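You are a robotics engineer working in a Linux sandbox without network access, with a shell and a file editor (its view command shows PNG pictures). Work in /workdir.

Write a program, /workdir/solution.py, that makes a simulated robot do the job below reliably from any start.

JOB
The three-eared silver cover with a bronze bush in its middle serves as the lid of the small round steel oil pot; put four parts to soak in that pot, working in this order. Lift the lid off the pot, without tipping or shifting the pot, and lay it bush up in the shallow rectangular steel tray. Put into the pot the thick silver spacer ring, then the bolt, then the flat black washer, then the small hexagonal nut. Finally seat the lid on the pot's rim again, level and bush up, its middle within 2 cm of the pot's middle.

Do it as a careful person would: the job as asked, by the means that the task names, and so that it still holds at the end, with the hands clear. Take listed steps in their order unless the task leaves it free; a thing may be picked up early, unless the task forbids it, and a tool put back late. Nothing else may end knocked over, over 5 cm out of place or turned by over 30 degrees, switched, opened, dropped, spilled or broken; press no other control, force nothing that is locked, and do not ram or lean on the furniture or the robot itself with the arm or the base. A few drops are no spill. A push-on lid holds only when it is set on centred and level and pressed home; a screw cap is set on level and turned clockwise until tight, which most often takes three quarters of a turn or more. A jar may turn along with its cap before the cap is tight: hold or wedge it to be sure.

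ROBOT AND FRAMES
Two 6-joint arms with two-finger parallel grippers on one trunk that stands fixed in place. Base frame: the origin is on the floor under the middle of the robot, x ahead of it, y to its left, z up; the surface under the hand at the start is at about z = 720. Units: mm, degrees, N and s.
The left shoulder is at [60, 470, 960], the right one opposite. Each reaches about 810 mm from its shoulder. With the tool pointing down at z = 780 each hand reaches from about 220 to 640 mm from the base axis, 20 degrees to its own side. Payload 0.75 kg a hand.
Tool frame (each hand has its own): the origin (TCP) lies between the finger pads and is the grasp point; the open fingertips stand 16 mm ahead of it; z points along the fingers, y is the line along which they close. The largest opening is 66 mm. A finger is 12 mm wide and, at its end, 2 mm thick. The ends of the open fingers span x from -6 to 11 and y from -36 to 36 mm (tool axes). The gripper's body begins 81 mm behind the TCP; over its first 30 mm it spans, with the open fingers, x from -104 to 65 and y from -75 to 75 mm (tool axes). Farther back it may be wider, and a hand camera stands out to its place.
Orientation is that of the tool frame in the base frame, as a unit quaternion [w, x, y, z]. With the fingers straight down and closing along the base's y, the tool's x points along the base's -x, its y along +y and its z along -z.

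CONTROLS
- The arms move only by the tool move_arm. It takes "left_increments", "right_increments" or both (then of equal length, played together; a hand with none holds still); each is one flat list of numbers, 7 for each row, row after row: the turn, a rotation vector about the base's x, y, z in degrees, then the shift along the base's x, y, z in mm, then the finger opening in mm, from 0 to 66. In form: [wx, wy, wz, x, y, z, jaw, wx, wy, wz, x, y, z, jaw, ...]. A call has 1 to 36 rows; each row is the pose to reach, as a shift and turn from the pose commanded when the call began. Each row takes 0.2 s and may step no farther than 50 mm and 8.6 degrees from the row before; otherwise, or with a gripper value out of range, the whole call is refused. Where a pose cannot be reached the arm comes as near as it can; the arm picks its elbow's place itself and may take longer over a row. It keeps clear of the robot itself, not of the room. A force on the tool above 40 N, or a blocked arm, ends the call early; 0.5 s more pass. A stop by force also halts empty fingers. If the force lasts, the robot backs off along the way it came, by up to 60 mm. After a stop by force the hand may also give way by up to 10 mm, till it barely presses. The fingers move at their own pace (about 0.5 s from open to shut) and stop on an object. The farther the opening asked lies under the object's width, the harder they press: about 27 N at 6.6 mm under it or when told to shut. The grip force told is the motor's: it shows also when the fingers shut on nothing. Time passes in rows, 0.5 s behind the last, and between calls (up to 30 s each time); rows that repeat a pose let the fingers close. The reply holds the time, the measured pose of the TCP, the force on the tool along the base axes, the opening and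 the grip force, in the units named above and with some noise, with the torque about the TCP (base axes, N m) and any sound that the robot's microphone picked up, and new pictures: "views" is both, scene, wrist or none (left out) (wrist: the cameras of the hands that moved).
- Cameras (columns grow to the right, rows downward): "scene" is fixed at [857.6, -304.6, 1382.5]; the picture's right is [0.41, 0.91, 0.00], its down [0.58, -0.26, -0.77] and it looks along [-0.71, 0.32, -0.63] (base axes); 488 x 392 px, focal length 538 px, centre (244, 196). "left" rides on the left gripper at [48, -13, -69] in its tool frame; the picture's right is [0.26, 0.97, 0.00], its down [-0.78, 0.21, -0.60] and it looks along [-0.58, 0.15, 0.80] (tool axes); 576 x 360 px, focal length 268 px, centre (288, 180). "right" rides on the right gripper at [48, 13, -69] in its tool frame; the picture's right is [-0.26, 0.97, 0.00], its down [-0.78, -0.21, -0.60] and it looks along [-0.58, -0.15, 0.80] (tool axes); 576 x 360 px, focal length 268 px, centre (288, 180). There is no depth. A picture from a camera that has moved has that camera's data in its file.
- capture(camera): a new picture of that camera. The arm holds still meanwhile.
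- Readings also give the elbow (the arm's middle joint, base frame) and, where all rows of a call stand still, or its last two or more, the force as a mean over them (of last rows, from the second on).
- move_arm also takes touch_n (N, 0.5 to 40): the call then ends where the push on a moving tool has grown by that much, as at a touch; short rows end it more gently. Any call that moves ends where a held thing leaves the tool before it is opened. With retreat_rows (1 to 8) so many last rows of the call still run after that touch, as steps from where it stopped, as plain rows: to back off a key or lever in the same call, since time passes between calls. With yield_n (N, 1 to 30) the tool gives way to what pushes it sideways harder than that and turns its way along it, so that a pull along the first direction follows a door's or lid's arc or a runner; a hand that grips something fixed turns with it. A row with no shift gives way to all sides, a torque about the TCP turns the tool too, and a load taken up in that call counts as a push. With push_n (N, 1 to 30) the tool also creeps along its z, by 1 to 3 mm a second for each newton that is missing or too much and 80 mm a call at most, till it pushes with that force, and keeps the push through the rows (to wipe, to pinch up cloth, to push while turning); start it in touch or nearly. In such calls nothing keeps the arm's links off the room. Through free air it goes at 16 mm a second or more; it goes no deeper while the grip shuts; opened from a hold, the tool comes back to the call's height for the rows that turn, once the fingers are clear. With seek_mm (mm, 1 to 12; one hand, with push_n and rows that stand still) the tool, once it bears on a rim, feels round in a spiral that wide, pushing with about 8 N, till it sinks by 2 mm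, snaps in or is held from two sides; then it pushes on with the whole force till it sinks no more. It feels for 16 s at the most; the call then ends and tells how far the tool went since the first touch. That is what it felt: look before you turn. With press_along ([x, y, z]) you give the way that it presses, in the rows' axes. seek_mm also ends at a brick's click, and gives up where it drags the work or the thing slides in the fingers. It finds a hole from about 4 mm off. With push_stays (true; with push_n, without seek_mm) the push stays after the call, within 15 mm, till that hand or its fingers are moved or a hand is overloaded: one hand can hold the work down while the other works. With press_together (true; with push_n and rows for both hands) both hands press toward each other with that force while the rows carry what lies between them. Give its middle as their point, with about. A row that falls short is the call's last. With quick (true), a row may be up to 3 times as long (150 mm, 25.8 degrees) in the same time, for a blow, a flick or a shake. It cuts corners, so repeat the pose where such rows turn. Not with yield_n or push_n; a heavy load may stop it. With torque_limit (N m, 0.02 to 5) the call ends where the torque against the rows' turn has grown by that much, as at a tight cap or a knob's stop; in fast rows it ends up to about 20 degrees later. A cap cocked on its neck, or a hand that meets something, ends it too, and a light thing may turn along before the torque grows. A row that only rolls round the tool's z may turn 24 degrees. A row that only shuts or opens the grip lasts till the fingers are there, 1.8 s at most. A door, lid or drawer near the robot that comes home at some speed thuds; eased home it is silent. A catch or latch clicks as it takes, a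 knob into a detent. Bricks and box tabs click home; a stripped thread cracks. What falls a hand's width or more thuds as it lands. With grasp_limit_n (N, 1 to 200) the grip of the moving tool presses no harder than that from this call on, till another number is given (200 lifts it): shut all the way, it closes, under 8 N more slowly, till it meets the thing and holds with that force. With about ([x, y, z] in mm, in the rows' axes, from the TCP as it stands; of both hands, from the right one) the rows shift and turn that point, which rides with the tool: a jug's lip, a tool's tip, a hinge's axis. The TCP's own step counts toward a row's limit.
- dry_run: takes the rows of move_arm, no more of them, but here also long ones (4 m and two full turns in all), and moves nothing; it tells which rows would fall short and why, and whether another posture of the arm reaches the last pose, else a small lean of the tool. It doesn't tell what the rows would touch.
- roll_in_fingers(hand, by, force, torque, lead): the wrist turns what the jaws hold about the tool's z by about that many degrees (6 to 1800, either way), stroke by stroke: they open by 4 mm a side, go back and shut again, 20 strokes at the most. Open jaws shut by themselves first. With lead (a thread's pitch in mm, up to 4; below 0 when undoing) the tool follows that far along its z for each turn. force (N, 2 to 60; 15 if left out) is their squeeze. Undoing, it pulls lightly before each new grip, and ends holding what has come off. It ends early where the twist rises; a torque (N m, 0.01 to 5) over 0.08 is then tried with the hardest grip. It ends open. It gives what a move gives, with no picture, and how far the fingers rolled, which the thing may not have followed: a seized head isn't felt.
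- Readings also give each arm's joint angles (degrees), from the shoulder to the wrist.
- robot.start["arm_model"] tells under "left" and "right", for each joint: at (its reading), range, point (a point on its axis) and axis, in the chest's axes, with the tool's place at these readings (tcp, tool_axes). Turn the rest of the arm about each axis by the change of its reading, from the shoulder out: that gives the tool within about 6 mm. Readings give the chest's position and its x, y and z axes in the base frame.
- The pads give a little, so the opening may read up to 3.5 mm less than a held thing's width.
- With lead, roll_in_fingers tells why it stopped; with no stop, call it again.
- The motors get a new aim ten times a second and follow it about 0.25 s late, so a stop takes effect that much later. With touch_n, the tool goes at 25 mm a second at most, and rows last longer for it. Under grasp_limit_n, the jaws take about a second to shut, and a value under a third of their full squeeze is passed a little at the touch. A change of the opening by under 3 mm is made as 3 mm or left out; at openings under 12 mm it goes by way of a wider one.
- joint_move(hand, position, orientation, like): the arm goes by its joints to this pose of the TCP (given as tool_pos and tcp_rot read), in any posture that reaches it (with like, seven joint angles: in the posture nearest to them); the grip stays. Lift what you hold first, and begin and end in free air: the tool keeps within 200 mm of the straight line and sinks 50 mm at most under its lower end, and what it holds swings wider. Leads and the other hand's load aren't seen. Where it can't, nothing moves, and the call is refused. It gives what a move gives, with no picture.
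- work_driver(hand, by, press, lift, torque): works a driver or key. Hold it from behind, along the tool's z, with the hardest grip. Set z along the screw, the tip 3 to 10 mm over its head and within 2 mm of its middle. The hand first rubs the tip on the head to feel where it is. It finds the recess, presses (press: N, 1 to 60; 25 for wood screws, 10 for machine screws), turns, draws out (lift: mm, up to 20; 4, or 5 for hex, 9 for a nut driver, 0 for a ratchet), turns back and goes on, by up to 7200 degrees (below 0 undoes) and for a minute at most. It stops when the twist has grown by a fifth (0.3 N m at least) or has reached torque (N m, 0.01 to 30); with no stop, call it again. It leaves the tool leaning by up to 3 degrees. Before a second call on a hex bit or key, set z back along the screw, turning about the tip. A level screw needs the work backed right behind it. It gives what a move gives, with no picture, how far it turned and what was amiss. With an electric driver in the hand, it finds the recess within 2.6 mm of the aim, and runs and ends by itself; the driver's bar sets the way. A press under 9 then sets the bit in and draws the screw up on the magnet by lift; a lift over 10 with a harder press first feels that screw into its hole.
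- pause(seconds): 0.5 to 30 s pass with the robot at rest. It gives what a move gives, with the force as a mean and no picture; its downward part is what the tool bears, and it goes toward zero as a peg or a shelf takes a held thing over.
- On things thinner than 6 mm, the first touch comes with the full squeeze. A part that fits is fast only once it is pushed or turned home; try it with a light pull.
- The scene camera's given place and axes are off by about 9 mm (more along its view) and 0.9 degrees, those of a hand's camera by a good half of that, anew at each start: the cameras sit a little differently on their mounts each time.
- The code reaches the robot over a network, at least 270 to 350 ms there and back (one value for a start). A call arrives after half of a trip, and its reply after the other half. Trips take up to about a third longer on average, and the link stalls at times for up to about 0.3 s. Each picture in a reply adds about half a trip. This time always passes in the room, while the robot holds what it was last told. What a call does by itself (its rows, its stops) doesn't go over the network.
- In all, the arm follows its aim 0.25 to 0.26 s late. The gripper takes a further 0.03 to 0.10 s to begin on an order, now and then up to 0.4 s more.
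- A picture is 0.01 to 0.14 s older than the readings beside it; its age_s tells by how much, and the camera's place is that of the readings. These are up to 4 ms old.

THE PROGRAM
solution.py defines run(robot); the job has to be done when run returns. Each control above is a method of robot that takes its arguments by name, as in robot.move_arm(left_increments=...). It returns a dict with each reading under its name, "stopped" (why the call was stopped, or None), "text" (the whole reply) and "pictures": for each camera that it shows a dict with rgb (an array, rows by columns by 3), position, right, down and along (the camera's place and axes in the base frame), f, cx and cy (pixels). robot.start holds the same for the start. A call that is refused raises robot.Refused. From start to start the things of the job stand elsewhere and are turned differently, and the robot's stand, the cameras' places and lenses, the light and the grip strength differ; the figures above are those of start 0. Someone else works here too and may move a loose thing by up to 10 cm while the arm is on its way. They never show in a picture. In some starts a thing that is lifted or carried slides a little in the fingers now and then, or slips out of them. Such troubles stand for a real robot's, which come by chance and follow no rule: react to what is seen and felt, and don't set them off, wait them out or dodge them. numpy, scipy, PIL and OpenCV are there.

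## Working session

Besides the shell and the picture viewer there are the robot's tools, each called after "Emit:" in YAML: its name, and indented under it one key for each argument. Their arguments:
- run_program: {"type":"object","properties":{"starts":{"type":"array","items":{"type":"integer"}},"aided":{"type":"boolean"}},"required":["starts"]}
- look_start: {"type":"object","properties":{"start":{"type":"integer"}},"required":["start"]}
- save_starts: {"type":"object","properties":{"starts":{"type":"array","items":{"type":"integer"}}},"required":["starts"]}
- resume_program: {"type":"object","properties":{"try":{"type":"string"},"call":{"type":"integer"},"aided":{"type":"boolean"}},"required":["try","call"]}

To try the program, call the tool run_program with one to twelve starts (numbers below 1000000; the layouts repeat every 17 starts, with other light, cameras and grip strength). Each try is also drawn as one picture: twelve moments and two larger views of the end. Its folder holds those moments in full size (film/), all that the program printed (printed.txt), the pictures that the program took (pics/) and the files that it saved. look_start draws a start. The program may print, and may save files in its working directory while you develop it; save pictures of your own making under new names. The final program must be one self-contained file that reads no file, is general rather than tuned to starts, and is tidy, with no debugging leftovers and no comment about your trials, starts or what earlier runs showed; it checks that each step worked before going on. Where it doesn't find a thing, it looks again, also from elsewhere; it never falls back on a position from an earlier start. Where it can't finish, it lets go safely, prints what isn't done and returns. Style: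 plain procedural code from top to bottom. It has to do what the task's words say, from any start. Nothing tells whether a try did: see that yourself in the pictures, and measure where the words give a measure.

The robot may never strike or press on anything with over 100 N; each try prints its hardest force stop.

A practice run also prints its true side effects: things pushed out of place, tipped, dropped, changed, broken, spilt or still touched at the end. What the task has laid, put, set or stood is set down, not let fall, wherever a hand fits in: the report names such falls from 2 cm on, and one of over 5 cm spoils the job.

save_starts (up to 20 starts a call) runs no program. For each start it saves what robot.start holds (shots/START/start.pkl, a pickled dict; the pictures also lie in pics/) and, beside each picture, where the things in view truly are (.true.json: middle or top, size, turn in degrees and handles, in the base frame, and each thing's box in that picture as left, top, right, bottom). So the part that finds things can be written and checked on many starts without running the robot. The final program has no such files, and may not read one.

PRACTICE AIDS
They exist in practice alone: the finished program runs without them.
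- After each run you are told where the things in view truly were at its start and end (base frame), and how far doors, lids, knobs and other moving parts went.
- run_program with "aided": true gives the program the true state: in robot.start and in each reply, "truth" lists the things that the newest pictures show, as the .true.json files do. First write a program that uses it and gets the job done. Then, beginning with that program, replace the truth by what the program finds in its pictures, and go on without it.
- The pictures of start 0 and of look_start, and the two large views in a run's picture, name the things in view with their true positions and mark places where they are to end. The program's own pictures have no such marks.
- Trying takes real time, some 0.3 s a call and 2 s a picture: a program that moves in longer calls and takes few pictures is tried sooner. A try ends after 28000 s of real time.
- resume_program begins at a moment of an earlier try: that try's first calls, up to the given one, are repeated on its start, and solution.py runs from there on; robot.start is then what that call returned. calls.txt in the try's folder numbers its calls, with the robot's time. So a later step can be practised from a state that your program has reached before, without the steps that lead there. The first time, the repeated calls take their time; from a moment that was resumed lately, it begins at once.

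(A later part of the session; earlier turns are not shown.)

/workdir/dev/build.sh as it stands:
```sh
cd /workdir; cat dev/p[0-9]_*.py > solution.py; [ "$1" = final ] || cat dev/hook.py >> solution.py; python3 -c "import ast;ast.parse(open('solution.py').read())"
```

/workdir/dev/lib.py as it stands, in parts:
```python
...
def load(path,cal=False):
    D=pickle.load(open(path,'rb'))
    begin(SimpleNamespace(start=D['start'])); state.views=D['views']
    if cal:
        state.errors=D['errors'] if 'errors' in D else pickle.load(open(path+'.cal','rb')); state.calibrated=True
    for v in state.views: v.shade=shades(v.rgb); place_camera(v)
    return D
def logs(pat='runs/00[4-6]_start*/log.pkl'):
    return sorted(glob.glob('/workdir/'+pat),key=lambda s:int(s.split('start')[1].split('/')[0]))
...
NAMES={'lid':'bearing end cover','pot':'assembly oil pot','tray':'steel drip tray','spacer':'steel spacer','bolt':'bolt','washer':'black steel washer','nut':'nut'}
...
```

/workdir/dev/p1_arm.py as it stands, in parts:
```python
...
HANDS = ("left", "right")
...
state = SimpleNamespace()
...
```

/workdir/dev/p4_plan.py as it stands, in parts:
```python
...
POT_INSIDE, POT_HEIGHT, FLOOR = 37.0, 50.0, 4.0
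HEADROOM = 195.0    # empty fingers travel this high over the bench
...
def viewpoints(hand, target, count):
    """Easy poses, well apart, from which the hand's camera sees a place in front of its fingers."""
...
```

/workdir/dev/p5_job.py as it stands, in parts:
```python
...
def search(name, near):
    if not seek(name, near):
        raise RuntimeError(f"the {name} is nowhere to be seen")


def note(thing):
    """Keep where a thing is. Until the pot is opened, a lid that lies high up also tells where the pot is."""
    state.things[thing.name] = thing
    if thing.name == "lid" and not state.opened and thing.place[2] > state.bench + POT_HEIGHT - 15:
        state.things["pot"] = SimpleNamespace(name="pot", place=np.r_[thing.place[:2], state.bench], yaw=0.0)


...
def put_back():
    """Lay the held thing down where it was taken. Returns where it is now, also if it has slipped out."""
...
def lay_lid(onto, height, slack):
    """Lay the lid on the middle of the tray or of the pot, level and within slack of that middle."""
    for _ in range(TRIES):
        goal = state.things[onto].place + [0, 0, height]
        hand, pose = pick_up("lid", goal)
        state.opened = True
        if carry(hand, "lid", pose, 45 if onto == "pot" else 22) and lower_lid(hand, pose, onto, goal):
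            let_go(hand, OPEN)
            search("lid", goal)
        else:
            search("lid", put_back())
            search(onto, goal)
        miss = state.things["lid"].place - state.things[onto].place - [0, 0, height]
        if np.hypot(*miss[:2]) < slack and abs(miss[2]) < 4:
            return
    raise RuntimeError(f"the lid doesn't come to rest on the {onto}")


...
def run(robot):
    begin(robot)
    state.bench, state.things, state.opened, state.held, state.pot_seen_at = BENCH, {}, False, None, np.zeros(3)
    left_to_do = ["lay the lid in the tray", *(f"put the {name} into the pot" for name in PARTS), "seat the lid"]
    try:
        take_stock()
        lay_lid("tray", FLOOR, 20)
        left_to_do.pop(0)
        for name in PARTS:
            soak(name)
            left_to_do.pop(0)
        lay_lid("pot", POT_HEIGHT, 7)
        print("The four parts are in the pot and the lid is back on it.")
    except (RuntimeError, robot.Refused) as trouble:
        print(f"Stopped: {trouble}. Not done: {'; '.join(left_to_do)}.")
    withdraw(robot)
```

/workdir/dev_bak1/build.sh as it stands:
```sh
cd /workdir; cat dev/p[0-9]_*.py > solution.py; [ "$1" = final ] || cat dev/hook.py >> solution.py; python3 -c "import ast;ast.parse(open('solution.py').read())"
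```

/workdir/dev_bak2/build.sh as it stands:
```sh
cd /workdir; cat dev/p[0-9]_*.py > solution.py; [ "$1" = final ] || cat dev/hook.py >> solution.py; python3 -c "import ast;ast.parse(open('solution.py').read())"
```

```bash
cd /workdir && python3 - <<'E'
def sub(f,a,b):
    s=open(f).read(); assert s.count(a)==1,(f,a,s.count(a)); open(f,'w').write(s.replace(a,b))
p5='dev/p5_job.py'
sub(p5,'''            search("lid", put_back())
            search(onto, goal)
''','''            search("lid", put_back())
            if onto == "tray" or not on_pot(state.things["lid"]):
                search(onto, goal)
''')
sub(p5,'''def note(thing):
    """Keep where a thing is. Until the pot is opened, a lid that lies high up also tells where the pot is."""
    state.things[thing.name] = thing
    if thing.name == "lid" and not state.opened and thing.place[2] > state.bench + POT_HEIGHT - 15:
''','''def on_pot(lid):
    return lid.place[2] > state.bench + POT_HEIGHT - 15


def note(thing):
    """Keep where a thing is. Until the pot is opened, its lid also tells where the pot is."""
    state.things[thing.name] = thing
    if thing.name == "lid" and not state.opened and on_pot(thing):
''')
sub(p5,'lay_lid("pot", POT_HEIGHT, 7)','lay_lid("pot", POT_HEIGHT, 10)')
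E
cat > dev/t30.py <<'E'
exec(open('/workdir/dev/lib.py').read())
for p in logs('runs/00[4-6]_start*/log.pkl'):
    D=load(p); state.bench=720.
    T=D['truth']; s=p.split('start')[1].split('/')[0]
    out=[]
    for n in ('pot','tray','spacer','bolt','washer','nut'):
        if NAMES[n] not in T: continue
        c=np.r_[T[NAMES[n]]['centre'][:2],740 if n=='pot' else 720]
        hand=HANDS[int(c[1]<0)]
        v=viewpoints(hand,c,3)
        out.append('%s:%d d%s'%(n[0],len(v),[int(np.linalg.norm(q[:3]-c)) for q in v]))
    print(s,*out)
E
python3 dev/t30.py
```

```text
0 p:3 d[176, 217, 209] t:3 d[196, 212, 216] s:3 d[196, 240, 231] b:3 d[196, 212, 216] w:3 d[196, 212, 216] n:3 d[196, 231, 231]
1 p:3 d[183, 209, 209] t:3 d[196, 240, 212] s:3 d[196, 240, 216] b:3 d[196, 240, 231] w:3 d[196, 216, 231] n:3 d[196, 231, 231]
2 p:3 d[176, 217, 209] t:3 d[196, 212, 216] s:3 d[203, 231, 231] b:3 d[196, 240, 216] w:3 d[196, 231, 221] n:3 d[196, 240, 231]
3 p:3 d[176, 217, 209] t:3 d[196, 212, 216] s:3 d[196, 240, 231] b:3 d[196, 240, 216] w:3 d[196, 240, 216] n:3 d[196, 240, 231]
4 p:3 d[176, 209, 209] t:3 d[196, 216, 216] s:3 d[196, 240, 216] b:3 d[196, 212, 216] w:3 d[196, 240, 216] n:3 d[196, 244, 212]
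5 p:3 d[176, 217, 209] t:3 d[196, 240, 231] s:3 d[196, 240, 212] b:3 d[196, 212, 216] w:3 d[196, 212, 216] n:3 d[196, 240, 231]
6 p:3 d[176, 217, 209] t:3 d[196, 212, 216] s:3 d[196, 240, 216] b:3 d[196, 240, 212] w:3 d[196, 216, 231] n:3 d[196, 240, 231]
7 p:3 d[176, 217, 209] t:3 d[196, 212, 216] s:3 d[196, 240, 216] b:3 d[196, 212, 212] w:3 d[196, 212, 216] n:3 d[196, 216, 231]
8 p:3 d[176, 209, 209] t:3 d[196, 212, 216] s:3 d[196, 240, 231] b:3 d[196, 240, 216] w:3 d[196, 231, 221] n:3 d[196, 216, 231]
9 p:3 d[176, 217, 209] t:3 d[196, 216, 216] s:3 d[196, 240, 216] b:3 d[196, 240, 216] w:3 d[196, 212, 216] n:3 d[196, 216, 231]
10 p:3 d[183, 209, 209] t:3 d[196, 240, 216] s:3 d[196, 240, 231] b:3 d[196, 240, 216] w:3 d[196, 240, 231] n:3 d[196, 240, 231]
11 p:3 d[183, 221, 221] t:3 d[196, 240, 216] s:3 d[196, 240, 216] b:3 d[196, 240, 231] w:3 d[196, 240, 231] n:3 d[196, 240, 231]
12 p:3 d[176, 217, 209] t:3 d[196, 212, 216] s:3 d[196, 240, 231] b:3 d[196, 216, 216] w:3 d[196, 212, 216] n:3 d[196, 240, 216]
13 p:3 d[186, 221, 231] t:3 d[196, 240, 231] s:3 d[196, 240, 231] b:3 d[196, 240, 216] w:3 d[203, 231, 231] n:3 d[196, 240, 231]
14 p:3 d[183, 209, 209] t:3 d[196, 240, 216] s:3 d[196, 240, 231] b:3 d[196, 240, 212] w:3 d[196, 240, 231] n:3 d[196, 216, 231]
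15 p:3 d[176, 217, 209] t:3 d[196, 240, 216] s:3 d[196, 240, 231] b:3 d[196, 212, 216] w:3 d[196, 216, 231] n:3 d[196, 240, 231]
16 p:3 d[196, 231, 231] t:3 d[203, 231, 231] s:3 d[203, 231, 231] b:3 d[196, 240, 216] w:3 d[203, 231, 231] n:3 d[196, 240, 231]
```

```bash
cd /workdir && bash dev/build.sh
```

```text
(no output)
```

Emit:
run_program:
  starts: [48,49,50,51,52,54,62]
  aided: true

```text
start 48: the program ran to its end; ended at 609 s after 275 calls; force stops 0; side effects: none; picture: runs/017_start48/film.png
truly, at the start (base frame, mm): bearing end cover middle [450.0, -22.0, 780.0], turned -90.0 degrees; steel drip tray top [383.0, 197.0, 723.0], turned 173.0 degrees; steel spacer middle [436.0, -144.0, 728.0], turned 81.0 degrees; assembly oil pot middle [450.0, -22.0, 745.0], turned -90.0 degrees; bolt middle [393.0, -325.0, 729.0], turned -93.0 degrees; black steel washer middle [302.0, -43.0, 721.0], turned -176.0 degrees; nut middle [254.0, 81.0, 724.0], turned -111.0 degrees; steel drip tray middle [383.0, 197.0, 732.0], turned 173.0 degrees; bronze bush middle [450.0, -22.0, 791.0], slid to 0.0 (shut 0.0, open 11.0); red air valve middle [596.0, 70.0, 794.0], turned to 90.0 degrees (shut 0.0, open 90.0); black clamp lever middle [580.0, -71.0, 794.0], turned to 0.0 degrees (shut 0.0, open 90.0); taper roller bearing middle [560.0, 298.0, 735.0], turned 0.0 degrees; plugs drawer middle [386.0, 130.0, 597.0], slid to 0.0 (shut 0.0, open 360.0); taper roller bearing middle [560.0, 378.0, 735.0], turned -30.0 degrees
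truly, at the end (base frame, mm): bearing end cover middle [451.0, -22.0, 780.0], turned -95.0 degrees; steel drip tray top [383.0, 197.0, 723.0], turned 173.0 degrees; assembly oil pot middle [450.0, -22.0, 745.0], turned -90.0 degrees; bolt middle [443.0, -16.0, 747.0], turned -139.0 degrees; steel drip tray middle [383.0, 197.0, 732.0], turned 173.0 degrees; gauge power key middle [628.0, -430.0, 855.0], slid to -0.0 (shut 0.0, open 2.0); taper roller bearing middle [560.0, 298.0, 735.0], turned 0.0 degrees; gauge lifting lever middle [645.0, -474.0, 858.0], turned to -0.0 degrees (shut 0.0, open 60.0); gauge plunger middle [640.0, -430.0, 801.0], slid to -0.0 (shut 0.0, open 37.0); bronze bush middle [451.0, -22.0, 791.0], slid to 0.0 (shut 0.0, open 11.0); blue parts tray middle [610.0, 418.0, 729.0], turned -90.0 degrees; black clamp lever middle [580.0, -71.0, 794.0], turned to 0.0 degrees (shut 0.0, open 90.0); bearing outer ring middle [655.0, 296.0, 732.0], turned -90.0 degrees; red air valve middle [596.0, 70.0, 794.0], turned to 90.0 degrees (shut 0.0, open 90.0)
truly, parts that move: bronze bush slides from 0 (shut) to 11 (open) mm: 0 at the start, 0 to 0 on the way, 0 at the end; red air valve turns from 0 (shut) to 90 (open) degrees: 90 at the start, 90 to 90 on the way, 90 at the end; black clamp lever turns from 0 (shut) to 90 (open) degrees: 0 at the start, 0 to 0 on the way, 0 at the end; plugs drawer slides from 0 (shut) to 360 (open) mm: 0 at the start, 0 to 0 on the way, 0 at the end; gauge power key slides from 0 (shut) to 2 (open) mm: -0 at the start, -0 to -0 on the way, -0 at the end; bolts drawer slides from 0 (shut) to 360 (open) mm: 0 at the start, 0 to 0 on the way, 0 at the end; gauge plunger slides from 0 (shut) to 37 (open) mm: -0 at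 the start, -0 to -0 on the way, -0 at the end; gauge lifting lever turns from 0 (shut) to 60 (open) degrees: -0 at the start, -0 to -0 on the way, -0 at the end
The four parts are in the pot and the lid is back on it.

start 49: the program ran to its end; ended at 534 s after 247 calls; force stops 0; side effects: none; picture: runs/017_start49/film.png
truly, at the start (base frame, mm): bearing end cover middle [350.0, 0.0, 780.0], turned -90.0 degrees; steel drip tray top [347.0, 146.0, 723.0], turned 89.0 degrees; steel spacer middle [354.0, -89.0, 728.0], turned 14.0 degrees; assembly oil pot middle [350.0, 0.0, 745.0], turned -90.0 degrees; bolt middle [292.0, -258.0, 729.0], turned -140.0 degrees; black steel washer middle [255.0, -137.0, 721.0], turned 156.0 degrees; nut middle [285.0, -25.0, 724.0], turned 177.0 degrees; bronze bush middle [350.0, 0.0, 791.0], slid to 0.0 (shut 0.0, open 11.0); black clamp lever middle [530.0, -21.0, 794.0], turned to 0.0 degrees (shut 0.0, open 90.0); steel drip tray middle [347.0, 146.0, 732.0], turned 89.0 degrees; red air valve middle [546.0, 120.0, 794.0], turned to 90.0 degrees (shut 0.0, open 90.0); gauge power key middle [578.0, -380.0, 855.0], slid to -0.0 (shut 0.0, open 2.0); gauge plunger middle [590.0, -380.0, 801.0], slid to -0.0 (shut 0.0, open 37.0)
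truly, at the end (base frame, mm): bearing end cover middle [349.0, -1.0, 780.0], turned -89.0 degrees; steel drip tray top [347.0, 146.0, 723.0], turned 89.0 degrees; assembly oil pot middle [351.0, 0.0, 745.0], turned -90.0 degrees; gauge power key middle [578.0, -380.0, 855.0], slid to -0.0 (shut 0.0, open 2.0); taper roller bearing middle [460.0, 320.0, 735.0], turned 0.0 degrees; taper roller bearing middle [460.0, 400.0, 735.0], turned -30.0 degrees; gauge lifting lever middle [595.0, -424.0, 858.0], turned to -0.0 degrees (shut 0.0, open 60.0); steel drip tray middle [347.0, 146.0, 732.0], turned 89.0 degrees; taper roller bearing middle [460.0, 480.0, 735.0], turned -60.0 degrees; gauge plunger middle [590.0, -380.0, 801.0], slid to -0.0 (shut 0.0, open 37.0); blue parts tray middle [510.0, 440.0, 729.0], turned -90.0 degrees; bearing outer ring middle [555.0, 318.0, 732.0], turned -90.0 degrees; bearing outer ring middle [555.0, 398.0, 732.0], turned -90.0 degrees; red air valve middle [546.0, 120.0, 794.0], turned to 90.0 degrees (shut 0.0, open 90.0); taper roller bearing middle [460.0, 560.0, 735.0], turned -90.0 degrees; bearing outer ring middle [555.0, 478.0, 732.0], turned -90.0 degrees
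truly, parts that move: bronze bush slides from 0 (shut) to 11 (open) mm: 0 at the start, 0 to 0 on the way, 0 at the end; black clamp lever turns from 0 (shut) to 90 (open) degrees: 0 at the start, 0 to 0 on the way, 0 at the end; red air valve turns from 0 (shut) to 90 (open) degrees: 90 at the start, 90 to 90 on the way, 90 at the end; gauge power key slides from 0 (shut) to 2 (open) mm: -0 at the start, -0 to -0 on the way, -0 at the end; gauge plunger slides from 0 (shut) to 37 (open) mm: -0 at the start, -0 to -0 on the way, -0 at the end; gauge lifting lever turns from 0 (shut) to 60 (open) degrees: -0 at the start, -0 to -0 on the way, -0 at the end; plugs drawer slides from 0 (shut) to 360 (open) mm: 0 at the start, 0 to 0 on the way, 0 at the end; bolts drawer slides from 0 (shut) to 360 (open) mm: 0 at the start, 0 to 0 on the way, 0 at the end
The four parts are in the pot and the lid is back on it.

start 50: the program ran to its end; ended at 572 s after 257 calls; force stops 2, the hardest at 40 N; side effects: none; picture: runs/017_start50/film.png
truly, at the start (base frame, mm): bearing end cover middle [545.0, -21.0, 780.0], turned -135.0 degrees; steel drip tray top [620.0, 227.0, 723.0], turned -119.0 degrees; steel spacer middle [520.0, -113.0, 728.0], turned -149.0 degrees; assembly oil pot middle [545.0, -21.0, 745.0], turned -135.0 degrees; bolt middle [344.0, -211.0, 729.0], turned -67.0 degrees; black steel washer middle [437.0, -44.0, 721.0], turned -119.0 degrees; nut middle [361.0, 66.0, 724.0], turned -87.0 degrees; bronze bush middle [545.0, -21.0, 791.0], slid to 0.0 (shut 0.0, open 11.0); gauge lifting lever middle [404.0, -438.0, 858.0], turned to -0.0 degrees (shut 0.0, open 60.0); gauge plunger middle [431.0, -403.0, 801.0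], slid to -0.0 (shut 0.0, open 37.0); steel drip tray middle [620.0, 227.0, 732.0], turned -119.0 degrees
truly, at the end (base frame, mm): bearing end cover middle [549.0, -23.0, 780.0], turned -130.0 degrees; steel drip tray top [620.0, 227.0, 723.0], turned -119.0 degrees; assembly oil pot middle [545.0, -21.0, 745.0], turned -135.0 degrees; gauge power key middle [423.0, -395.0, 855.0], slid to -0.0 (shut 0.0, open 2.0); gauge lifting lever middle [404.0, -438.0, 858.0], turned to -0.0 degrees (shut 0.0, open 60.0); gauge plunger middle [431.0, -403.0, 801.0], slid to -0.0 (shut 0.0, open 37.0); steel drip tray middle [620.0, 227.0, 732.0], turned -119.0 degrees; bronze bush middle [549.0, -23.0, 791.0], slid to 0.0 (shut 0.0, open 11.0); black clamp lever middle [643.0, -106.0, 794.0], turned to 0.0 degrees (shut 0.0, open 90.0)
truly, parts that move: bronze bush slides from 0 (shut) to 11 (open) mm: 0 at the start, 0 to 0 on the way, 0 at the end; gauge lifting lever turns from 0 (shut) to 60 (open) degrees: -0 at the start, -0 to -0 on the way, -0 at the end; gauge plunger slides from 0 (shut) to 37 (open) mm: -0 at the start, -0 to -0 on the way, -0 at the end; bolts drawer slides from 0 (shut) to 360 (open) mm: 0 at the start, 0 to 0 on the way, 0 at the end; black clamp lever turns from 0 (shut) to 90 (open) degrees: 0 at the start, 0 to 0 on the way, 0 at the end; gauge power key slides from 0 (shut) to 2 (open) mm: -0 at the start, -0 to -0 on the way, -0 at the end; red air valve turns from 0 (shut) to 90 (open) degrees: 90 at the start, 90 to 90 on the way, 90 at the end; plugs drawer slides from 0 (shut) to 360 (open) mm: 0 at the start, 0 to 0 on the way, 0 at the end
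The four parts are in the pot and the lid is back on it.

start 51: the program ran to its end; ended at 544 s after 244 calls; force stops 1, the hardest at 42 N; side effects: none; picture: runs/017_start51/film.png
truly, at the start (base frame, mm): bearing end cover middle [400.0, -40.0, 780.0], turned -90.0 degrees; steel drip tray top [313.0, 227.0, 723.0], turned 7.0 degrees; steel spacer middle [325.0, -94.0, 728.0], turned 87.0 degrees; assembly oil pot middle [400.0, -40.0, 745.0], turned -90.0 degrees; bolt middle [327.0, -323.0, 729.0], turned -76.0 degrees; black steel washer middle [262.0, -214.0, 721.0], turned 49.0 degrees; nut middle [289.0, 69.0, 724.0], turned -73.0 degrees; bronze bush middle [400.0, -40.0, 791.0], slid to 0.0 (shut 0.0, open 11.0); steel drip tray middle [313.0, 227.0, 732.0], turned 7.0 degrees; black clamp lever middle [530.0, 29.0, 794.0], turned to 0.0 degrees (shut 0.0, open 90.0); red air valve middle [546.0, 170.0, 794.0], turned to 90.0 degrees (shut 0.0, open 90.0); gauge power key middle [578.0, -330.0, 855.0], slid to -0.0 (shut 0.0, open 2.0); gauge lifting lever middle [595.0, -374.0, 858.0], turned to -0.0 degrees (shut 0.0, open 60.0); taper roller bearing middle [510.0, 280.0, 735.0], turned 0.0 degrees; gauge plunger middle [590.0, -330.0, 801.0], slid to -0.0 (shut 0.0, open 37.0); bearing outer ring middle [605.0, 278.0, 732.0], turned -90.0 degrees
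truly, at the end (base frame, mm): bearing end cover middle [402.0, -40.0, 780.0], turned -91.0 degrees; steel drip tray top [313.0, 227.0, 723.0], turned 7.0 degrees; assembly oil pot middle [400.0, -40.0, 745.0], turned -90.0 degrees; gauge power key middle [578.0, -330.0, 855.0], slid to -0.0 (shut 0.0, open 2.0); steel drip tray middle [313.0, 227.0, 732.0], turned 7.0 degrees; gauge lifting lever middle [595.0, -374.0, 858.0], turned to -0.0 degrees (shut 0.0, open 60.0); gauge plunger middle [590.0, -330.0, 801.0], slid to -0.0 (shut 0.0, open 37.0); taper roller bearing middle [510.0, 280.0, 735.0], turned 0.0 degrees; red air valve middle [546.0, 170.0, 794.0], turned to 90.0 degrees (shut 0.0, open 90.0); bronze bush middle [402.0, -40.0, 791.0], slid to 0.0 (shut 0.0, open 11.0); blue parts tray middle [560.0, 400.0, 729.0], turned -90.0 degrees; black clamp lever middle [530.0, 29.0, 794.0], turned to 0.0 degrees (shut 0.0, open 90.0)
truly, parts that move: bronze bush slides from 0 (shut) to 11 (open) mm: 0 at the start, 0 to 0 on the way, 0 at the end; black clamp lever turns from 0 (shut) to 90 (open) degrees: 0 at the start, 0 to 0 on the way, 0 at the end; red air valve turns from 0 (shut) to 90 (open) degrees: 90 at the start, 90 to 90 on the way, 90 at the end; gauge power key slides from 0 (shut) to 2 (open) mm: -0 at the start, -0 to -0 on the way, -0 at the end; gauge lifting lever turns from 0 (shut) to 60 (open) degrees: -0 at the start, -0 to -0 on the way, -0 at the end; gauge plunger slides from 0 (shut) to 37 (open) mm: -0 at the start, -0 to -0 on the way, -0 at the end; bolts drawer slides from 0 (shut) to 360 (open) mm: 0 at the start, 0 to 0 on the way, 0 at the end; plugs drawer slides from 0 (shut) to 360 (open) mm: 0 at the start, 0 to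 0 on the way, 0 at the end
The four parts are in the pot and the lid is back on it.

start 52: the program ran to its end; ended at 639 s after 293 calls; force stops 1, the hardest at 40 N; side effects: none; picture: runs/017_start52/film.png
truly, at the start (base frame, mm): bearing end cover middle [402.0, 0.0, 780.0], turned -90.0 degrees; steel drip tray top [328.0, 231.0, 723.0], turned -79.0 degrees; steel spacer middle [365.0, -167.0, 728.0], turned -29.0 degrees; assembly oil pot middle [402.0, 0.0, 745.0], turned -90.0 degrees; bolt middle [472.0, -226.0, 729.0], turned 64.0 degrees; black steel washer middle [251.0, -107.0, 721.0], turned 11.0 degrees; nut middle [270.0, -3.0, 724.0], turned 90.0 degrees; bronze bush middle [402.0, 0.0, 791.0], slid to 0.0 (shut 0.0, open 11.0); black clamp lever middle [580.0, -21.0, 794.0], turned to 0.0 degrees (shut 0.0, open 90.0); gauge power key middle [628.0, -380.0, 855.0], slid to -0.0 (shut 0.0, open 2.0); gauge plunger middle [640.0, -380.0, 801.0], slid to -0.0 (shut 0.0, open 37.0); steel drip tray middle [328.0, 231.0, 732.0], turned -79.0 degrees; red air valve middle [596.0, 120.0, 794.0], turned to 90.0 degrees (shut 0.0, open 90.0)
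truly, at the end (base frame, mm): bearing end cover middle [404.0, 0.0, 780.0], turned -89.0 degrees; steel drip tray top [328.0, 231.0, 723.0], turned -79.0 degrees; assembly oil pot middle [402.0, 0.0, 745.0], turned -90.0 degrees; steel drip tray middle [328.0, 231.0, 732.0], turned -79.0 degrees; taper roller bearing middle [512.0, 320.0, 735.0], turned 0.0 degrees; taper roller bearing middle [512.0, 400.0, 735.0], turned -30.0 degrees; gauge power key middle [628.0, -380.0, 855.0], slid to -0.0 (shut 0.0, open 2.0); gauge lifting lever middle [645.0, -424.0, 858.0], turned to -0.0 degrees (shut 0.0, open 60.0); gauge plunger middle [640.0, -380.0, 801.0], slid to -0.0 (shut 0.0, open 37.0); blue parts tray middle [562.0, 440.0, 729.0], turned -90.0 degrees; bearing outer ring middle [607.0, 318.0, 732.0], turned -90.0 degrees; bearing outer ring middle [607.0, 398.0, 732.0], turned -90.0 degrees; red air valve middle [596.0, 120.0, 794.0], turned to 90.0 degrees (shut 0.0, open 90.0); bronze bush middle [404.0, 0.0, 791.0], slid to 0.0 (shut 0.0, open 11.0); black clamp lever middle [580.0, -21.0, 794.0], turned to 0.0 degrees (shut 0.0, open 90.0)
truly, parts that move: bronze bush slides from 0 (shut) to 11 (open) mm: 0 at the start, 0 to 0 on the way, 0 at the end; black clamp lever turns from 0 (shut) to 90 (open) degrees: 0 at the start, 0 to 0 on the way, 0 at the end; gauge power key slides from 0 (shut) to 2 (open) mm: -0 at the start, -0 to -0 on the way, -0 at the end; gauge plunger slides from 0 (shut) to 37 (open) mm: -0 at the start, -0 to -0 on the way, -0 at the end; red air valve turns from 0 (shut) to 90 (open) degrees: 90 at the start, 90 to 90 on the way, 90 at the end; bolts drawer slides from 0 (shut) to 360 (open) mm: 0 at the start, 0 to 0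 on the way, 0 at the end; gauge lifting lever turns from 0 (shut) to 60 (open) degrees: -0 at the start, -0 to -0 on the way, -0 at the end; plugs drawer slides from 0 (shut) to 360 (open) mm: 0 at the start, 0 to 0 on the way, 0 at the end
The four parts are in the pot and the lid is back on it.

start 54: the program ran to its end; ended at 527 s after 241 calls; force stops 0; side effects: none; picture: runs/017_start54/film.png
truly, at the start (base frame, mm): bearing end cover middle [400.0, -36.0, 780.0], turned -90.0 degrees; steel drip tray top [318.0, 213.0, 723.0], turned -111.0 degrees; steel spacer middle [402.0, -171.0, 728.0], turned 169.0 degrees; assembly oil pot middle [400.0, -36.0, 745.0], turned -90.0 degrees; bolt middle [398.0, -274.0, 729.0], turned -95.0 degrees; black steel washer middle [322.0, -136.0, 721.0], turned -79.0 degrees; nut middle [282.0, 3.0, 724.0], turned 22.0 degrees; bronze bush middle [400.0, -36.0, 791.0], slid to 0.0 (shut 0.0, open 11.0); gauge power key middle [578.0, -380.0, 855.0], slid to -0.0 (shut 0.0, open 2.0); steel drip tray middle [318.0, 213.0, 732.0], turned -111.0 degrees; red air valve middle [546.0, 120.0, 794.0], turned to 90.0 degrees (shut 0.0, open 90.0); black clamp lever middle [530.0, -21.0, 794.0], turned to 0.0 degrees (shut 0.0, open 90.0); gauge plunger middle [590.0, -380.0, 801.0], slid to -0.0 (shut 0.0, open 37.0); taper roller bearing middle [510.0, 284.0, 735.0], turned 0.0 degrees; taper roller bearing middle [510.0, 364.0, 735.0], turned -30.0 degrees; bearing outer ring middle [605.0, 282.0, 732.0], turned -90.0 degrees
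truly, at the end (base frame, mm): bearing end cover middle [399.0, -35.0, 780.0], turned -85.0 degrees; steel drip tray top [318.0, 213.0, 723.0], turned -111.0 degrees; assembly oil pot middle [400.0, -36.0, 745.0], turned -89.0 degrees; bolt middle [401.0, -37.0, 747.0], turned -90.0 degrees; steel drip tray middle [318.0, 213.0, 732.0], turned -111.0 degrees; gauge power key middle [578.0, -380.0, 855.0], slid to -0.0 (shut 0.0, open 2.0); gauge lifting lever middle [595.0, -424.0, 858.0], turned to -0.0 degrees (shut 0.0, open 60.0); taper roller bearing middle [510.0, 364.0, 735.0], turned -30.0 degrees; taper roller bearing middle [510.0, 284.0, 735.0], turned 0.0 degrees; gauge plunger middle [590.0, -380.0, 801.0], slid to -0.0 (shut 0.0, open 37.0); bronze bush middle [399.0, -35.0, 791.0], slid to 0.0 (shut 0.0, open 11.0); red air valve middle [546.0, 120.0, 794.0], turned to 90.0 degrees (shut 0.0, open 90.0); blue parts tray middle [560.0, 404.0, 729.0], turned -90.0 degrees; black clamp lever middle [530.0, -21.0, 794.0], turned to 0.0 degrees (shut 0.0, open 90.0)
truly, parts that move: bronze bush slides from 0 (shut) to 11 (open) mm: 0 at the start, 0 to 0 on the way, 0 at the end; gauge power key slides from 0 (shut) to 2 (open) mm: -0 at the start, -0 to -0 on the way, -0 at the end; red air valve turns from 0 (shut) to 90 (open) degrees: 90 at the start, 90 to 90 on the way, 90 at the end; black clamp lever turns from 0 (shut) to 90 (open) degrees: 0 at the start, 0 to 0 on the way, 0 at the end; gauge plunger slides from 0 (shut) to 37 (open) mm: -0 at the start, -0 to -0 on the way, -0 at the end; bolts drawer slides from 0 (shut) to 360 (open) mm: 0 at the start, 0 to 0 on the way, 0 at the end; plugs drawer slides from 0 (shut) to 360 (open) mm: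 0 at the start, 0 to 0 on the way, 0 at the end; gauge lifting lever turns from 0 (shut) to 60 (open) degrees: -0 at the start, -0 to -0 on the way, -0 at the end
The four parts are in the pot and the lid is back on it.

start 62: the program ran to its end; ended at 544 s after 242 calls; force stops 0; side effects: none; picture: runs/017_start62/film.png
truly, at the start (base frame, mm): bearing end cover middle [500.0, -50.0, 780.0], turned -90.0 degrees; steel drip tray top [397.0, 263.0, 723.0], turned 13.0 degrees; steel spacer middle [398.0, -234.0, 728.0], turned 93.0 degrees; assembly oil pot middle [500.0, -50.0, 745.0], turned -90.0 degrees; bolt middle [456.0, -214.0, 729.0], turned 67.0 degrees; black steel washer middle [367.0, -134.0, 721.0], turned -46.0 degrees; nut middle [435.0, -96.0, 724.0], turned -105.0 degrees; gauge power key middle [678.0, -380.0, 855.0], slid to -0.0 (shut 0.0, open 2.0); gauge lifting lever middle [695.0, -424.0, 858.0], turned to -0.0 degrees (shut 0.0, open 60.0); bronze bush middle [500.0, -50.0, 791.0], slid to 0.0 (shut 0.0, open 11.0); gauge plunger middle [690.0, -380.0, 801.0], slid to -0.0 (shut 0.0, open 37.0); steel drip tray middle [397.0, 263.0, 732.0], turned 13.0 degrees; black clamp lever middle [630.0, -21.0, 794.0], turned to 0.0 degrees (shut 0.0, open 90.0); bolts drawer middle [436.0, -320.0, 597.0], slid to 0.0 (shut 0.0, open 360.0)
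truly, at the end (base frame, mm): bearing end cover middle [500.0, -52.0, 780.0], turned -83.0 degrees; steel drip tray top [397.0, 263.0, 723.0], turned 13.0 degrees; assembly oil pot middle [500.0, -50.0, 745.0], turned -90.0 degrees; bolt middle [499.0, -50.0, 747.0], turned 40.0 degrees; black steel washer middle [509.0, -41.0, 751.0], turned -44.0 degrees; nut middle [505.0, -45.0, 756.0], turned -80.0 degrees; steel drip tray middle [397.0, 263.0, 732.0], turned 13.0 degrees; gauge power key middle [678.0, -380.0, 855.0], slid to -0.0 (shut 0.0, open 2.0); bronze bush middle [500.0, -52.0, 791.0], slid to 0.0 (shut 0.0, open 11.0); taper roller bearing middle [610.0, 350.0, 735.0], turned -30.0 degrees; taper roller bearing middle [610.0, 270.0, 735.0], turned 0.0 degrees; gauge lifting lever middle [695.0, -424.0, 858.0], turned to -0.0 degrees (shut 0.0, open 60.0); bolts drawer middle [436.0, -320.0, 597.0], slid to 0.0 (shut 0.0, open 360.0); gauge plunger middle [690.0, -380.0, 801.0], slid to -0.0 (shut 0.0, open 37.0); red air valve middle [646.0, 120.0, 794.0], turned to 90.0 degrees (shut 0.0, open 90.0); blue parts tray middle [660.0, 390.0, 729.0], turned -90.0 degrees
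truly, parts that move: gauge power key slides from 0 (shut) to 2 (open) mm: -0 at the start, -0 to -0 on the way, -0 at the end; gauge lifting lever turns from 0 (shut) to 60 (open) degrees: -0 at the start, -0 to -0 on the way, -0 at the end; bronze bush slides from 0 (shut) to 11 (open) mm: 0 at the start, 0 to 0 on the way, 0 at the end; gauge plunger slides from 0 (shut) to 37 (open) mm: -0 at the start, -0 to -0 on the way, -0 at the end; black clamp lever turns from 0 (shut) to 90 (open) degrees: 0 at the start, 0 to 0 on the way, 0 at the end; bolts drawer slides from 0 (shut) to 360 (open) mm: 0 at the start, 0 to 0 on the way, 0 at the end; red air valve turns from 0 (shut) to 90 (open) degrees: 90 at the start, 90 to 90 on the way, 90 at the end; plugs drawer slides from 0 (shut) to 360 (open) mm: 0 at the start, 0 to 0 on the way, 0 at the end
The four parts are in the pot and the lid is back on it.
```

```bash
cd /workdir; python3 dev/audit.py 017; for s in 50 51 52; do echo == $s; grep -n -B3 -A2 STOP runs/017_start$s/trace.txt | cut -c1-200; done
```

```text
48    lid off 1 dz 0 tilt 0 | s r1 z732 fall 21 | b r9 z747 fall 3 | w r7 z747 fall 6 | n r27 z732 fall 19 | slips 1 t 603.4 
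      225 488.0    MOVED bearing end cover [388.0, 189.0, 734.0] yaw -94.0 tilt 0 from [388.0, 189.0, 748.0], hand 63 away
      225 488.0 STOP stopped in row 4 (left hand): the held thing left the tool; the commanded pose is now the measured one
49    lid off 2 dz 0 tilt 0 | s r3 z732 fall 19 | b r7 z746 fall 3 | w r14 z741 fall 10 | n r10 z747 fall 9 | slips 0 t 527.7 
50    lid off 4 dz 0 tilt 0 | s r14 z732 fall 27 | b r7 z748 fall 7 | w r24 z735 fall 22 | n r15 z747 fall 10 | slips 0 t 566.6 
       56 144.0 STOP stopped in row 8 (left hand): the force on the tool passed its limit at 40 N (the readings are from after the stop); the
      152 342.6    MOVED black steel washer [435.0, 11.0, 721.0] yaw -107.0 tilt 0 from [437.0, -44.0, 721.0], hand 39 away
      153 345.5 close_in right washer [441.  -41.3 721.6  70.    3.    0. ] -> None 
      153 345.5 take right washer [441.  -41.3 721.4  70.    3.    0. ] -> False 
      182 401.9 STOP stopped in row 3 (left hand): the force on the tool passed its limit at 40 N (the readings are from after the stop); the
51    lid off 2 dz 0 tilt 0 | s r4 z732 fall 21 | b r2 z747 fall 2 | w r2 z751 fall 1 | n r2 z756 fall 0 | slips 0 t 536.7 
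      156 351.4 STOP stopped in row 4 (right hand): the force on the tool passed its limit at 42 N (the readings are from after the stop); th
52    lid off 2 dz 0 tilt 0 | s r3 z732 fall 22 | b r3 z747 fall 1 | w r18 z741 fall 11 | n r6 z751 fall 3 | slips 1 t 633.4 
      122 289.2 take right bolt [ 468.1 -223.3  720.2   67.5   12.   -18. ] -> False 
      178 401.9 STOP stopped in row 4 (right hand): the force on the tool passed its limit at 40 N (the readings are from after the stop); th
      182 408.0    MOVED black steel washer [331.0, -51.0, 721.0] yaw -115.0 tilt 180 from [251.0, -108.0, 734.0], hand 153 away
      182 408.0 STOP stopped in row 15 (right hand): the held thing left the tool; the commanded pose is now the measured one
54    lid off 1 dz 0 tilt 0 | s r1 z732 fall 22 | b r1 z747 fall 2 | w r1 z751 fall 0 | n r1 z756 fall 1 | slips 0 t 520.2 
62    lid off 2 dz 0 tilt 0 | s r6 z732 fall 23 | b r1 z747 fall 3 | w r13 z751 fall 2 | n r7 z756 fall 1 | slips 0 t 538.0 
== 50
20- 55 144.0 rise left 15 -> None miss [-2.4  1.3 -7. ] w 53.4 F [ -2.   1. -11.]
21- 55 144.0 take left lid [549.1 -17.6 780.9 -50.   33.    0. ] -> True 
22- 56 144.0    truth bearing end cover [546.0, -18.0, 834.0] yaw -135.0 tilt 0 
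23: 56 144.0 STOP stopped in row 8 (left hand): the force on the tool passed its limit at 40 N (the readings are from after the stop); the commanded pose is now the measured one
24- 57 146.4    truth bearing end cover [543.0, -15.0, 843.0] yaw -135.0 tilt 0 
25- 58 148.6    truth bearing end cover [615.0, 211.0, 851.0] yaw -135.0 tilt 0 
--
184-181 400.2    truth black steel washer [557.0, -28.0, 764.0] yaw -113.0 tilt 28 
185-181 401.9 lower left [557.5 -23.2 765.1 -40.   33.    0. ] -> -3.7 miss [ 0.8  1.2 -3.7] w 22.3 F [-16.  17.   4.]
186-182 401.9    truth black steel washer [558.0, -28.0, 766.0] yaw -113.0 tilt 29 
187:182 401.9 STOP stopped in row 3 (left hand): the force on the tool passed its limit at 40 N (the readings are from after the stop); the commanded pose is now the measured one
188-182 403.8 lower left [557.5 -23.2 761.3 -40.   33.    0. ] -> 1.5 miss [2.3 0.7 1.5] w 22.3 F [ 15. -16.  -0.]
189-183 403.8    truth bolt [547.0, -18.0, 748.0] yaw -128.0 tilt 4 
== 51
155-153 347.1 close_in right washer [ 259.5 -214.9  720.    10.     0.     0. ] -> [ 257.6 -213.6  720.    10.     0.     0. ] 
156-154 349.8 lower right [ 257.6 -213.6  720.    10.     0.     0. ] -> 1.0 miss [-1.5 -0.8  1. ] w 39.4 F [ -6. -10.  11.]
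157-155 351.4 lower right [ 257.6 -213.6  717.3   10.     0.     0. ] -> 3.5 miss [-1.4 -0.3  3.5] w 38.4 F [-13. -14.  23.]
158:156 351.4 STOP stopped in row 4 (right hand): the force on the tool passed its limit at 42 N (the readings are from after the stop); the commanded pose is now the measured one
159-156 353.2 lower right [ 257.6 -213.6  713.6   10.     0.     0. ] -> 7.3 miss [-1.4 -0.7  7.3] w 39.0 F [-1. -4.  2.]
160-156 353.2 feel_down right [ 257.6 -213.6  710.    10.     0.     0. ] -> True miss [-1.4 -0.7  7.3] w 39.0 F [-1. -4.  2.]
== 52
172-175 397.8 close_in right washer [ 246.3 -106.6  721.4   40.    -9.     0. ] -> [ 245.2 -106.5  721.4   40.    -9.     0. ] 
173-176 400.5 lower right [ 245.2 -106.5  721.4   40.    -9.     0. ] -> 1.3 miss [-0.6 -1.5  1.3] w 40.5 F [-4. -9. 13.]
174-177 401.9 lower right [ 245.2 -106.5  718.9   40.    -9.     0. ] -> 3.7 miss [-0.5 -1.5  3.7] w 40.5 F [ -7. -16.  20.]
175:178 401.9 STOP stopped in row 4 (right hand): the force on the tool passed its limit at 40 N (the readings are from after the stop); the commanded pose is now the measured one
176-178 403.5 lower right [ 245.2 -106.5  715.2   40.    -9.     0. ] -> 7.5 miss [-0.7 -1.5  7.5] w 40.5 F [-1.  1.  1.]
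177-178 403.5 feel_down right [ 245.2 -106.5  711.4   40.    -9.     0. ] -> True miss [-0.7 -1.5  7.5] w 40.5 F [-1.  1.  1.]
--
180-181 408.0 rise right 15 -> None miss [-0.4 -1.1 -2.3] w 22.1 F [  7.  12. -10.]
181-181 408.0 take right washer [ 246.3 -106.6  720.7   40.    -9.     0. ] -> True 
182-182 408.0    MOVED black steel washer [331.0, -51.0, 721.0] yaw -115.0 tilt 180 from [251.0, -108.0, 734.0], hand 153 away
183:182 408.0 STOP stopped in row 15 (right hand): the held thing left the tool; the commanded pose is now the measured one
184-183 414.4 carry right washer [396.5   1.7 740.7  50.    6.    0. ] -> False miss [-0.4 -1.5 -4.2] w 0.0 F [-2. -3. -9.]
185-183 414.4 carry right washer [ 244.5 -107.9  722.8   39.8   -9.5   -0.2] -> False miss [-0.4 -1.5 -4.2] w 0.0 F [-2. -3. -9.]
```

```bash
cd /workdir && sed -n 108,135p runs/017_start52/trace.txt | cut -c1-190; python3 - <<'E'
import glob,re
for f in sorted(glob.glob('/workdir/runs/01[3-7]_start*/trace.txt')):
    L=open(f).read().split('\n'); 
    for i,l in enumerate(L):
        if 'close_in' in l and 'washer' in l and 'None' not in l:
            out=[]
            for m in L[i+1:i+9]:
                r=re.search(r'lower \w+ .*-> ([-\d.]+) miss.*F \[(.*?)\]',m)
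                if r: out.append('%s/%s'%(r[1],r[2].split()[-1]))
                if 'feel_down' in m: break
            print(f.split('/')[-2][2:].replace('_start',':'),re.search(r'washer \[(.*?)\]',l)[1].split()[:2],*out)
E
```

```text
122 289.2 take right bolt [ 468.1 -223.3  720.2   67.5   12.   -18. ] -> False 
124 291.7 set_jaw right 26 -> None miss [ 1.  -0.1  6.3] w 25.5 F [ 1.  0. -2.]
125 294.5 rise right 50 -> None miss [0.1 0.6 1.6] w 25.5 F [11.  8. -9.]
127 299.4 look right look_round view 38
129 303.1 look right look_round view 39
131 307.0 look right look_round view 40
131 307.0 find bolt [3] [ 468.3 -222.3  718.7] 130 718.7  -> bolt[ 468.2 -223.2  718.7] y66 s0.51 
131 307.0 seek bolt [ 468.3 -222.3  718.7] -> True 
132 307.0 allowed right [ 468.2 -223.2  720.2   66.     6.   -12. ] -> True 
133 307.0 allowed right [396.4   1.7 740.2  60.    6.   -6. ] -> True 
136 319.6 look right close_in view 41
136 319.6 find bolt [1] [ 468.2 -223.2  718.7] 30 718.7 -> bolt[ 468.  -222.3  718.7] y68 s0.56 
138 322.7 look right close_in view 42
138 322.7 close_in right bolt [ 468.2 -223.2  721.7   66.     6.   -12. ] -> [ 467.7 -222.   721.7   67.5    6.   -12. ] 
139 325.3 lower right [ 467.7 -222.   721.7   67.5    6.   -12. ] -> 4.6 miss [0.4 1.3 4.6] w 26.2 F [-21. -13.  18.]
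141 328.0 set_jaw right 0 -> None miss [1.  1.3 5.2] w 8.5 F [-2. -2. -1.]
142 328.0    truth bolt [473.0, -226.0, 744.0] yaw 65.0 tilt 2 
142 329.8 rise right 15 -> None miss [0.8 0.5 0.3] w 8.5 F [ 12.   9. -10.]
142 329.8 take right bolt [ 468.2 -223.2  720.2   66.     6.   -12. ] -> True 
143 329.8    truth bolt [401.0, -6.0, 800.0] yaw 58.0 tilt 5 
143 335.2 carry right bolt [396.4   1.7 740.2  60.    6.   -6. ] -> True miss [-0.8 -2.2 -2.2] w 8.5 F [-12. -20.   1.]
144 335.2 look right lower_into_pot view 43
144 335.2 find pot [1] [396.4   1.7 718.7] 25 718.7 -> pot[395.1   1.1 718.7] y0 s0.45 
144 335.2 seat_in_pot bolt [396.4   1.7 740.2  60.    6.   -6. ] 8.2 -> [395.1   1.1 739.   60.    6.   -6. ] 
145 335.2    truth bolt [401.0, -5.0, 780.0] yaw 58.0 tilt 5 
145 337.6 lower right [395.1   1.1 780.   60.    6.   -6. ] -> -3.2 miss [ 0.6 -1.3 -3.2] w 8.5 F [-14. -23.   3.]
146 337.6    truth bolt [402.0, -3.0, 777.0] yaw 58.0 tilt 5 
146 339.1 lower right [395.1   1.1 773.   60.    6.   -6. ] -> 0.8 miss [1.7 1.1 0.8] w 8.5 F [1. 2. 5.]
3:21 ['330.8', '-128.8'] 0.9/9. 3.5/16.
3:30 ['417.4', '13.9'] -0.7/5. 2.4/8. 5.5/9.
5:19 ['263.9', '3.3'] 0.7/6. 2.8/11. 6.4/16.
5:22 ['257.3', '-267.'] 0.1/6. 2.4/14. 5.7/29.
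5:23 ['271.8', '-85.9'] 0.5/6. 1.4/11. 4.9/19.
5:24 ['292.5', '-189.2'] 0.9/10. 3.6/20. 7.1/29.
5:25 ['272.1', '45.5'] 0.0/6. 2.2/9. 5.5/16.
5:26 ['284.9', '-287.5'] 0.2/8. 2.9/16. 6.2/33.
5:27 ['346.5', '-0.8'] 1.2/5. 2.1/10. 5.7/14.
5:29 ['258.7', '-244.5'] 0.6/8. 3.5/21. 7.1/39.
6:34 ['258.9', '-214.6'] 1.2/8. 3.2/22. 6.9/33.
6:34 ['281.6', '-185.7'] 1.3/6. 3.2/10. 6.8/21.
6:37 ['326.9', '-138.'] -0.0/8. 3.1/18. 6.4/24.
6:37 ['327.8', '-140.9'] -0.3/8. 3.4/16. 6.6/24.
6:40 ['272.1', '-85.1'] -0.1/6. 2.1/11. 5.4/20.
6:40 ['271.5', '-83.6'] 0.0/7. 1.9/13. 5.2/22.
6:42 ['271.9', '45.'] 0.3/6. 2.4/10. 5.8/14.
6:42 ['260.2', '42.2'] -0.5/5. 3.0/9. 6.2/14.
6:44 ['346.5', '-0.7'] 1.9/5. 1.8/7. 5.5/12.
6:44 ['333.', '-2.6'] 0.9/6. 2.4/7. 6.0/12.
6:46 ['259.8', '-243.9'] 1.1/8. 2.3/13. 6.0/30.
6:46 ['270.9', '-229.3'] 0.7/7. 3.0/19. 6.4/32.
7:48 ['306.2', '-41.7'] 1.3/9. 3.8/17. 7.6/22.
7:49 ['254.4', '-138.5'] 0.2/11. 3.4/20. 6.7/30.
7:50 ['438.9', '12.9'] -0.4/7. 3.1/9. 6.2/12.
7:51 ['259.5', '-214.9'] 1.0/11. 3.5/23. 7.3/2.
7:52 ['246.3', '-106.6'] 1.3/13. 3.7/20. 7.5/1.
7:52 ['325.2', '-50.'] 1.3/9. 3.7/15. 7.5/20.
7:54 ['326.4', '-137.2'] 0.8/8. 3.5/17. 6.8/25.
7:62 ['369.5', '-135.3'] -0.4/8. 2.9/11. 6.0/16.
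```

```bash
cd /workdir && sed -n 98,108p runs/017_start52/trace.txt | cut -c1-190; cat dev/pick.py; python3 dev/pick.py 017_52:38,39,36,37,41,42
```

```text
111 262.3 look left look_round view 34
113 266.0 look left look_round view 35
113 266.0 find pot [2] [396.6   1.6 718.7] 12 718.7 -> pot[396.4   1.7 718.7] y0 s0.73 
115 274.8 allowed right [ 468.1 -223.3  720.2   67.5   12.   -18. ] -> True 
116 274.8 allowed right [396.4   1.7 740.2  60.    6.   -6. ] -> True 
119 283.5 look right close_in view 36
119 283.5 find bolt [1] [ 468.1 -223.3  718.7] 30 718.7 -> bolt[ 468.4 -222.   718.7] y66 s0.48 
121 286.6 look right close_in view 37
121 286.6 close_in right bolt [ 468.1 -223.3  722.7   67.5   12.   -18. ] -> [ 468.3 -222.3  722.7   66.    12.   -18. ] 
122 289.2 lower right [ 468.3 -222.3  722.7   66.    12.   -18. ] -> 5.7 miss [ 0.5 -0.   5.7] w 25.8 F [-17. -10.  18.]
122 289.2 take right bolt [ 468.1 -223.3  720.2   67.5   12.   -18. ] -> False 
import pickle,sys,cv2,numpy as np
ims=[]
for a in sys.argv[1:]:
    r,ids=a.split(':'); D=pickle.load(open('/workdir/runs/%s/log.pkl'%r.replace('_','_start'),'rb'))
    for i in map(int,ids.split(',')):
        im=D['views'][i].rgb.copy(); cv2.putText(im,'%s:%d'%(r,i),(4,16),0,.6,(255,255,0),1); ims.append(im)
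k=min(3,len(ims)) if len(ims)!=4 else 2
ims+=[ims[0]*0]*(-len(ims)%k)
cv2.imwrite('/workdir/m.png',np.vstack([np.hstack(ims[i:i+k]) for i in range(0,len(ims),k)])[...,::-1])
```

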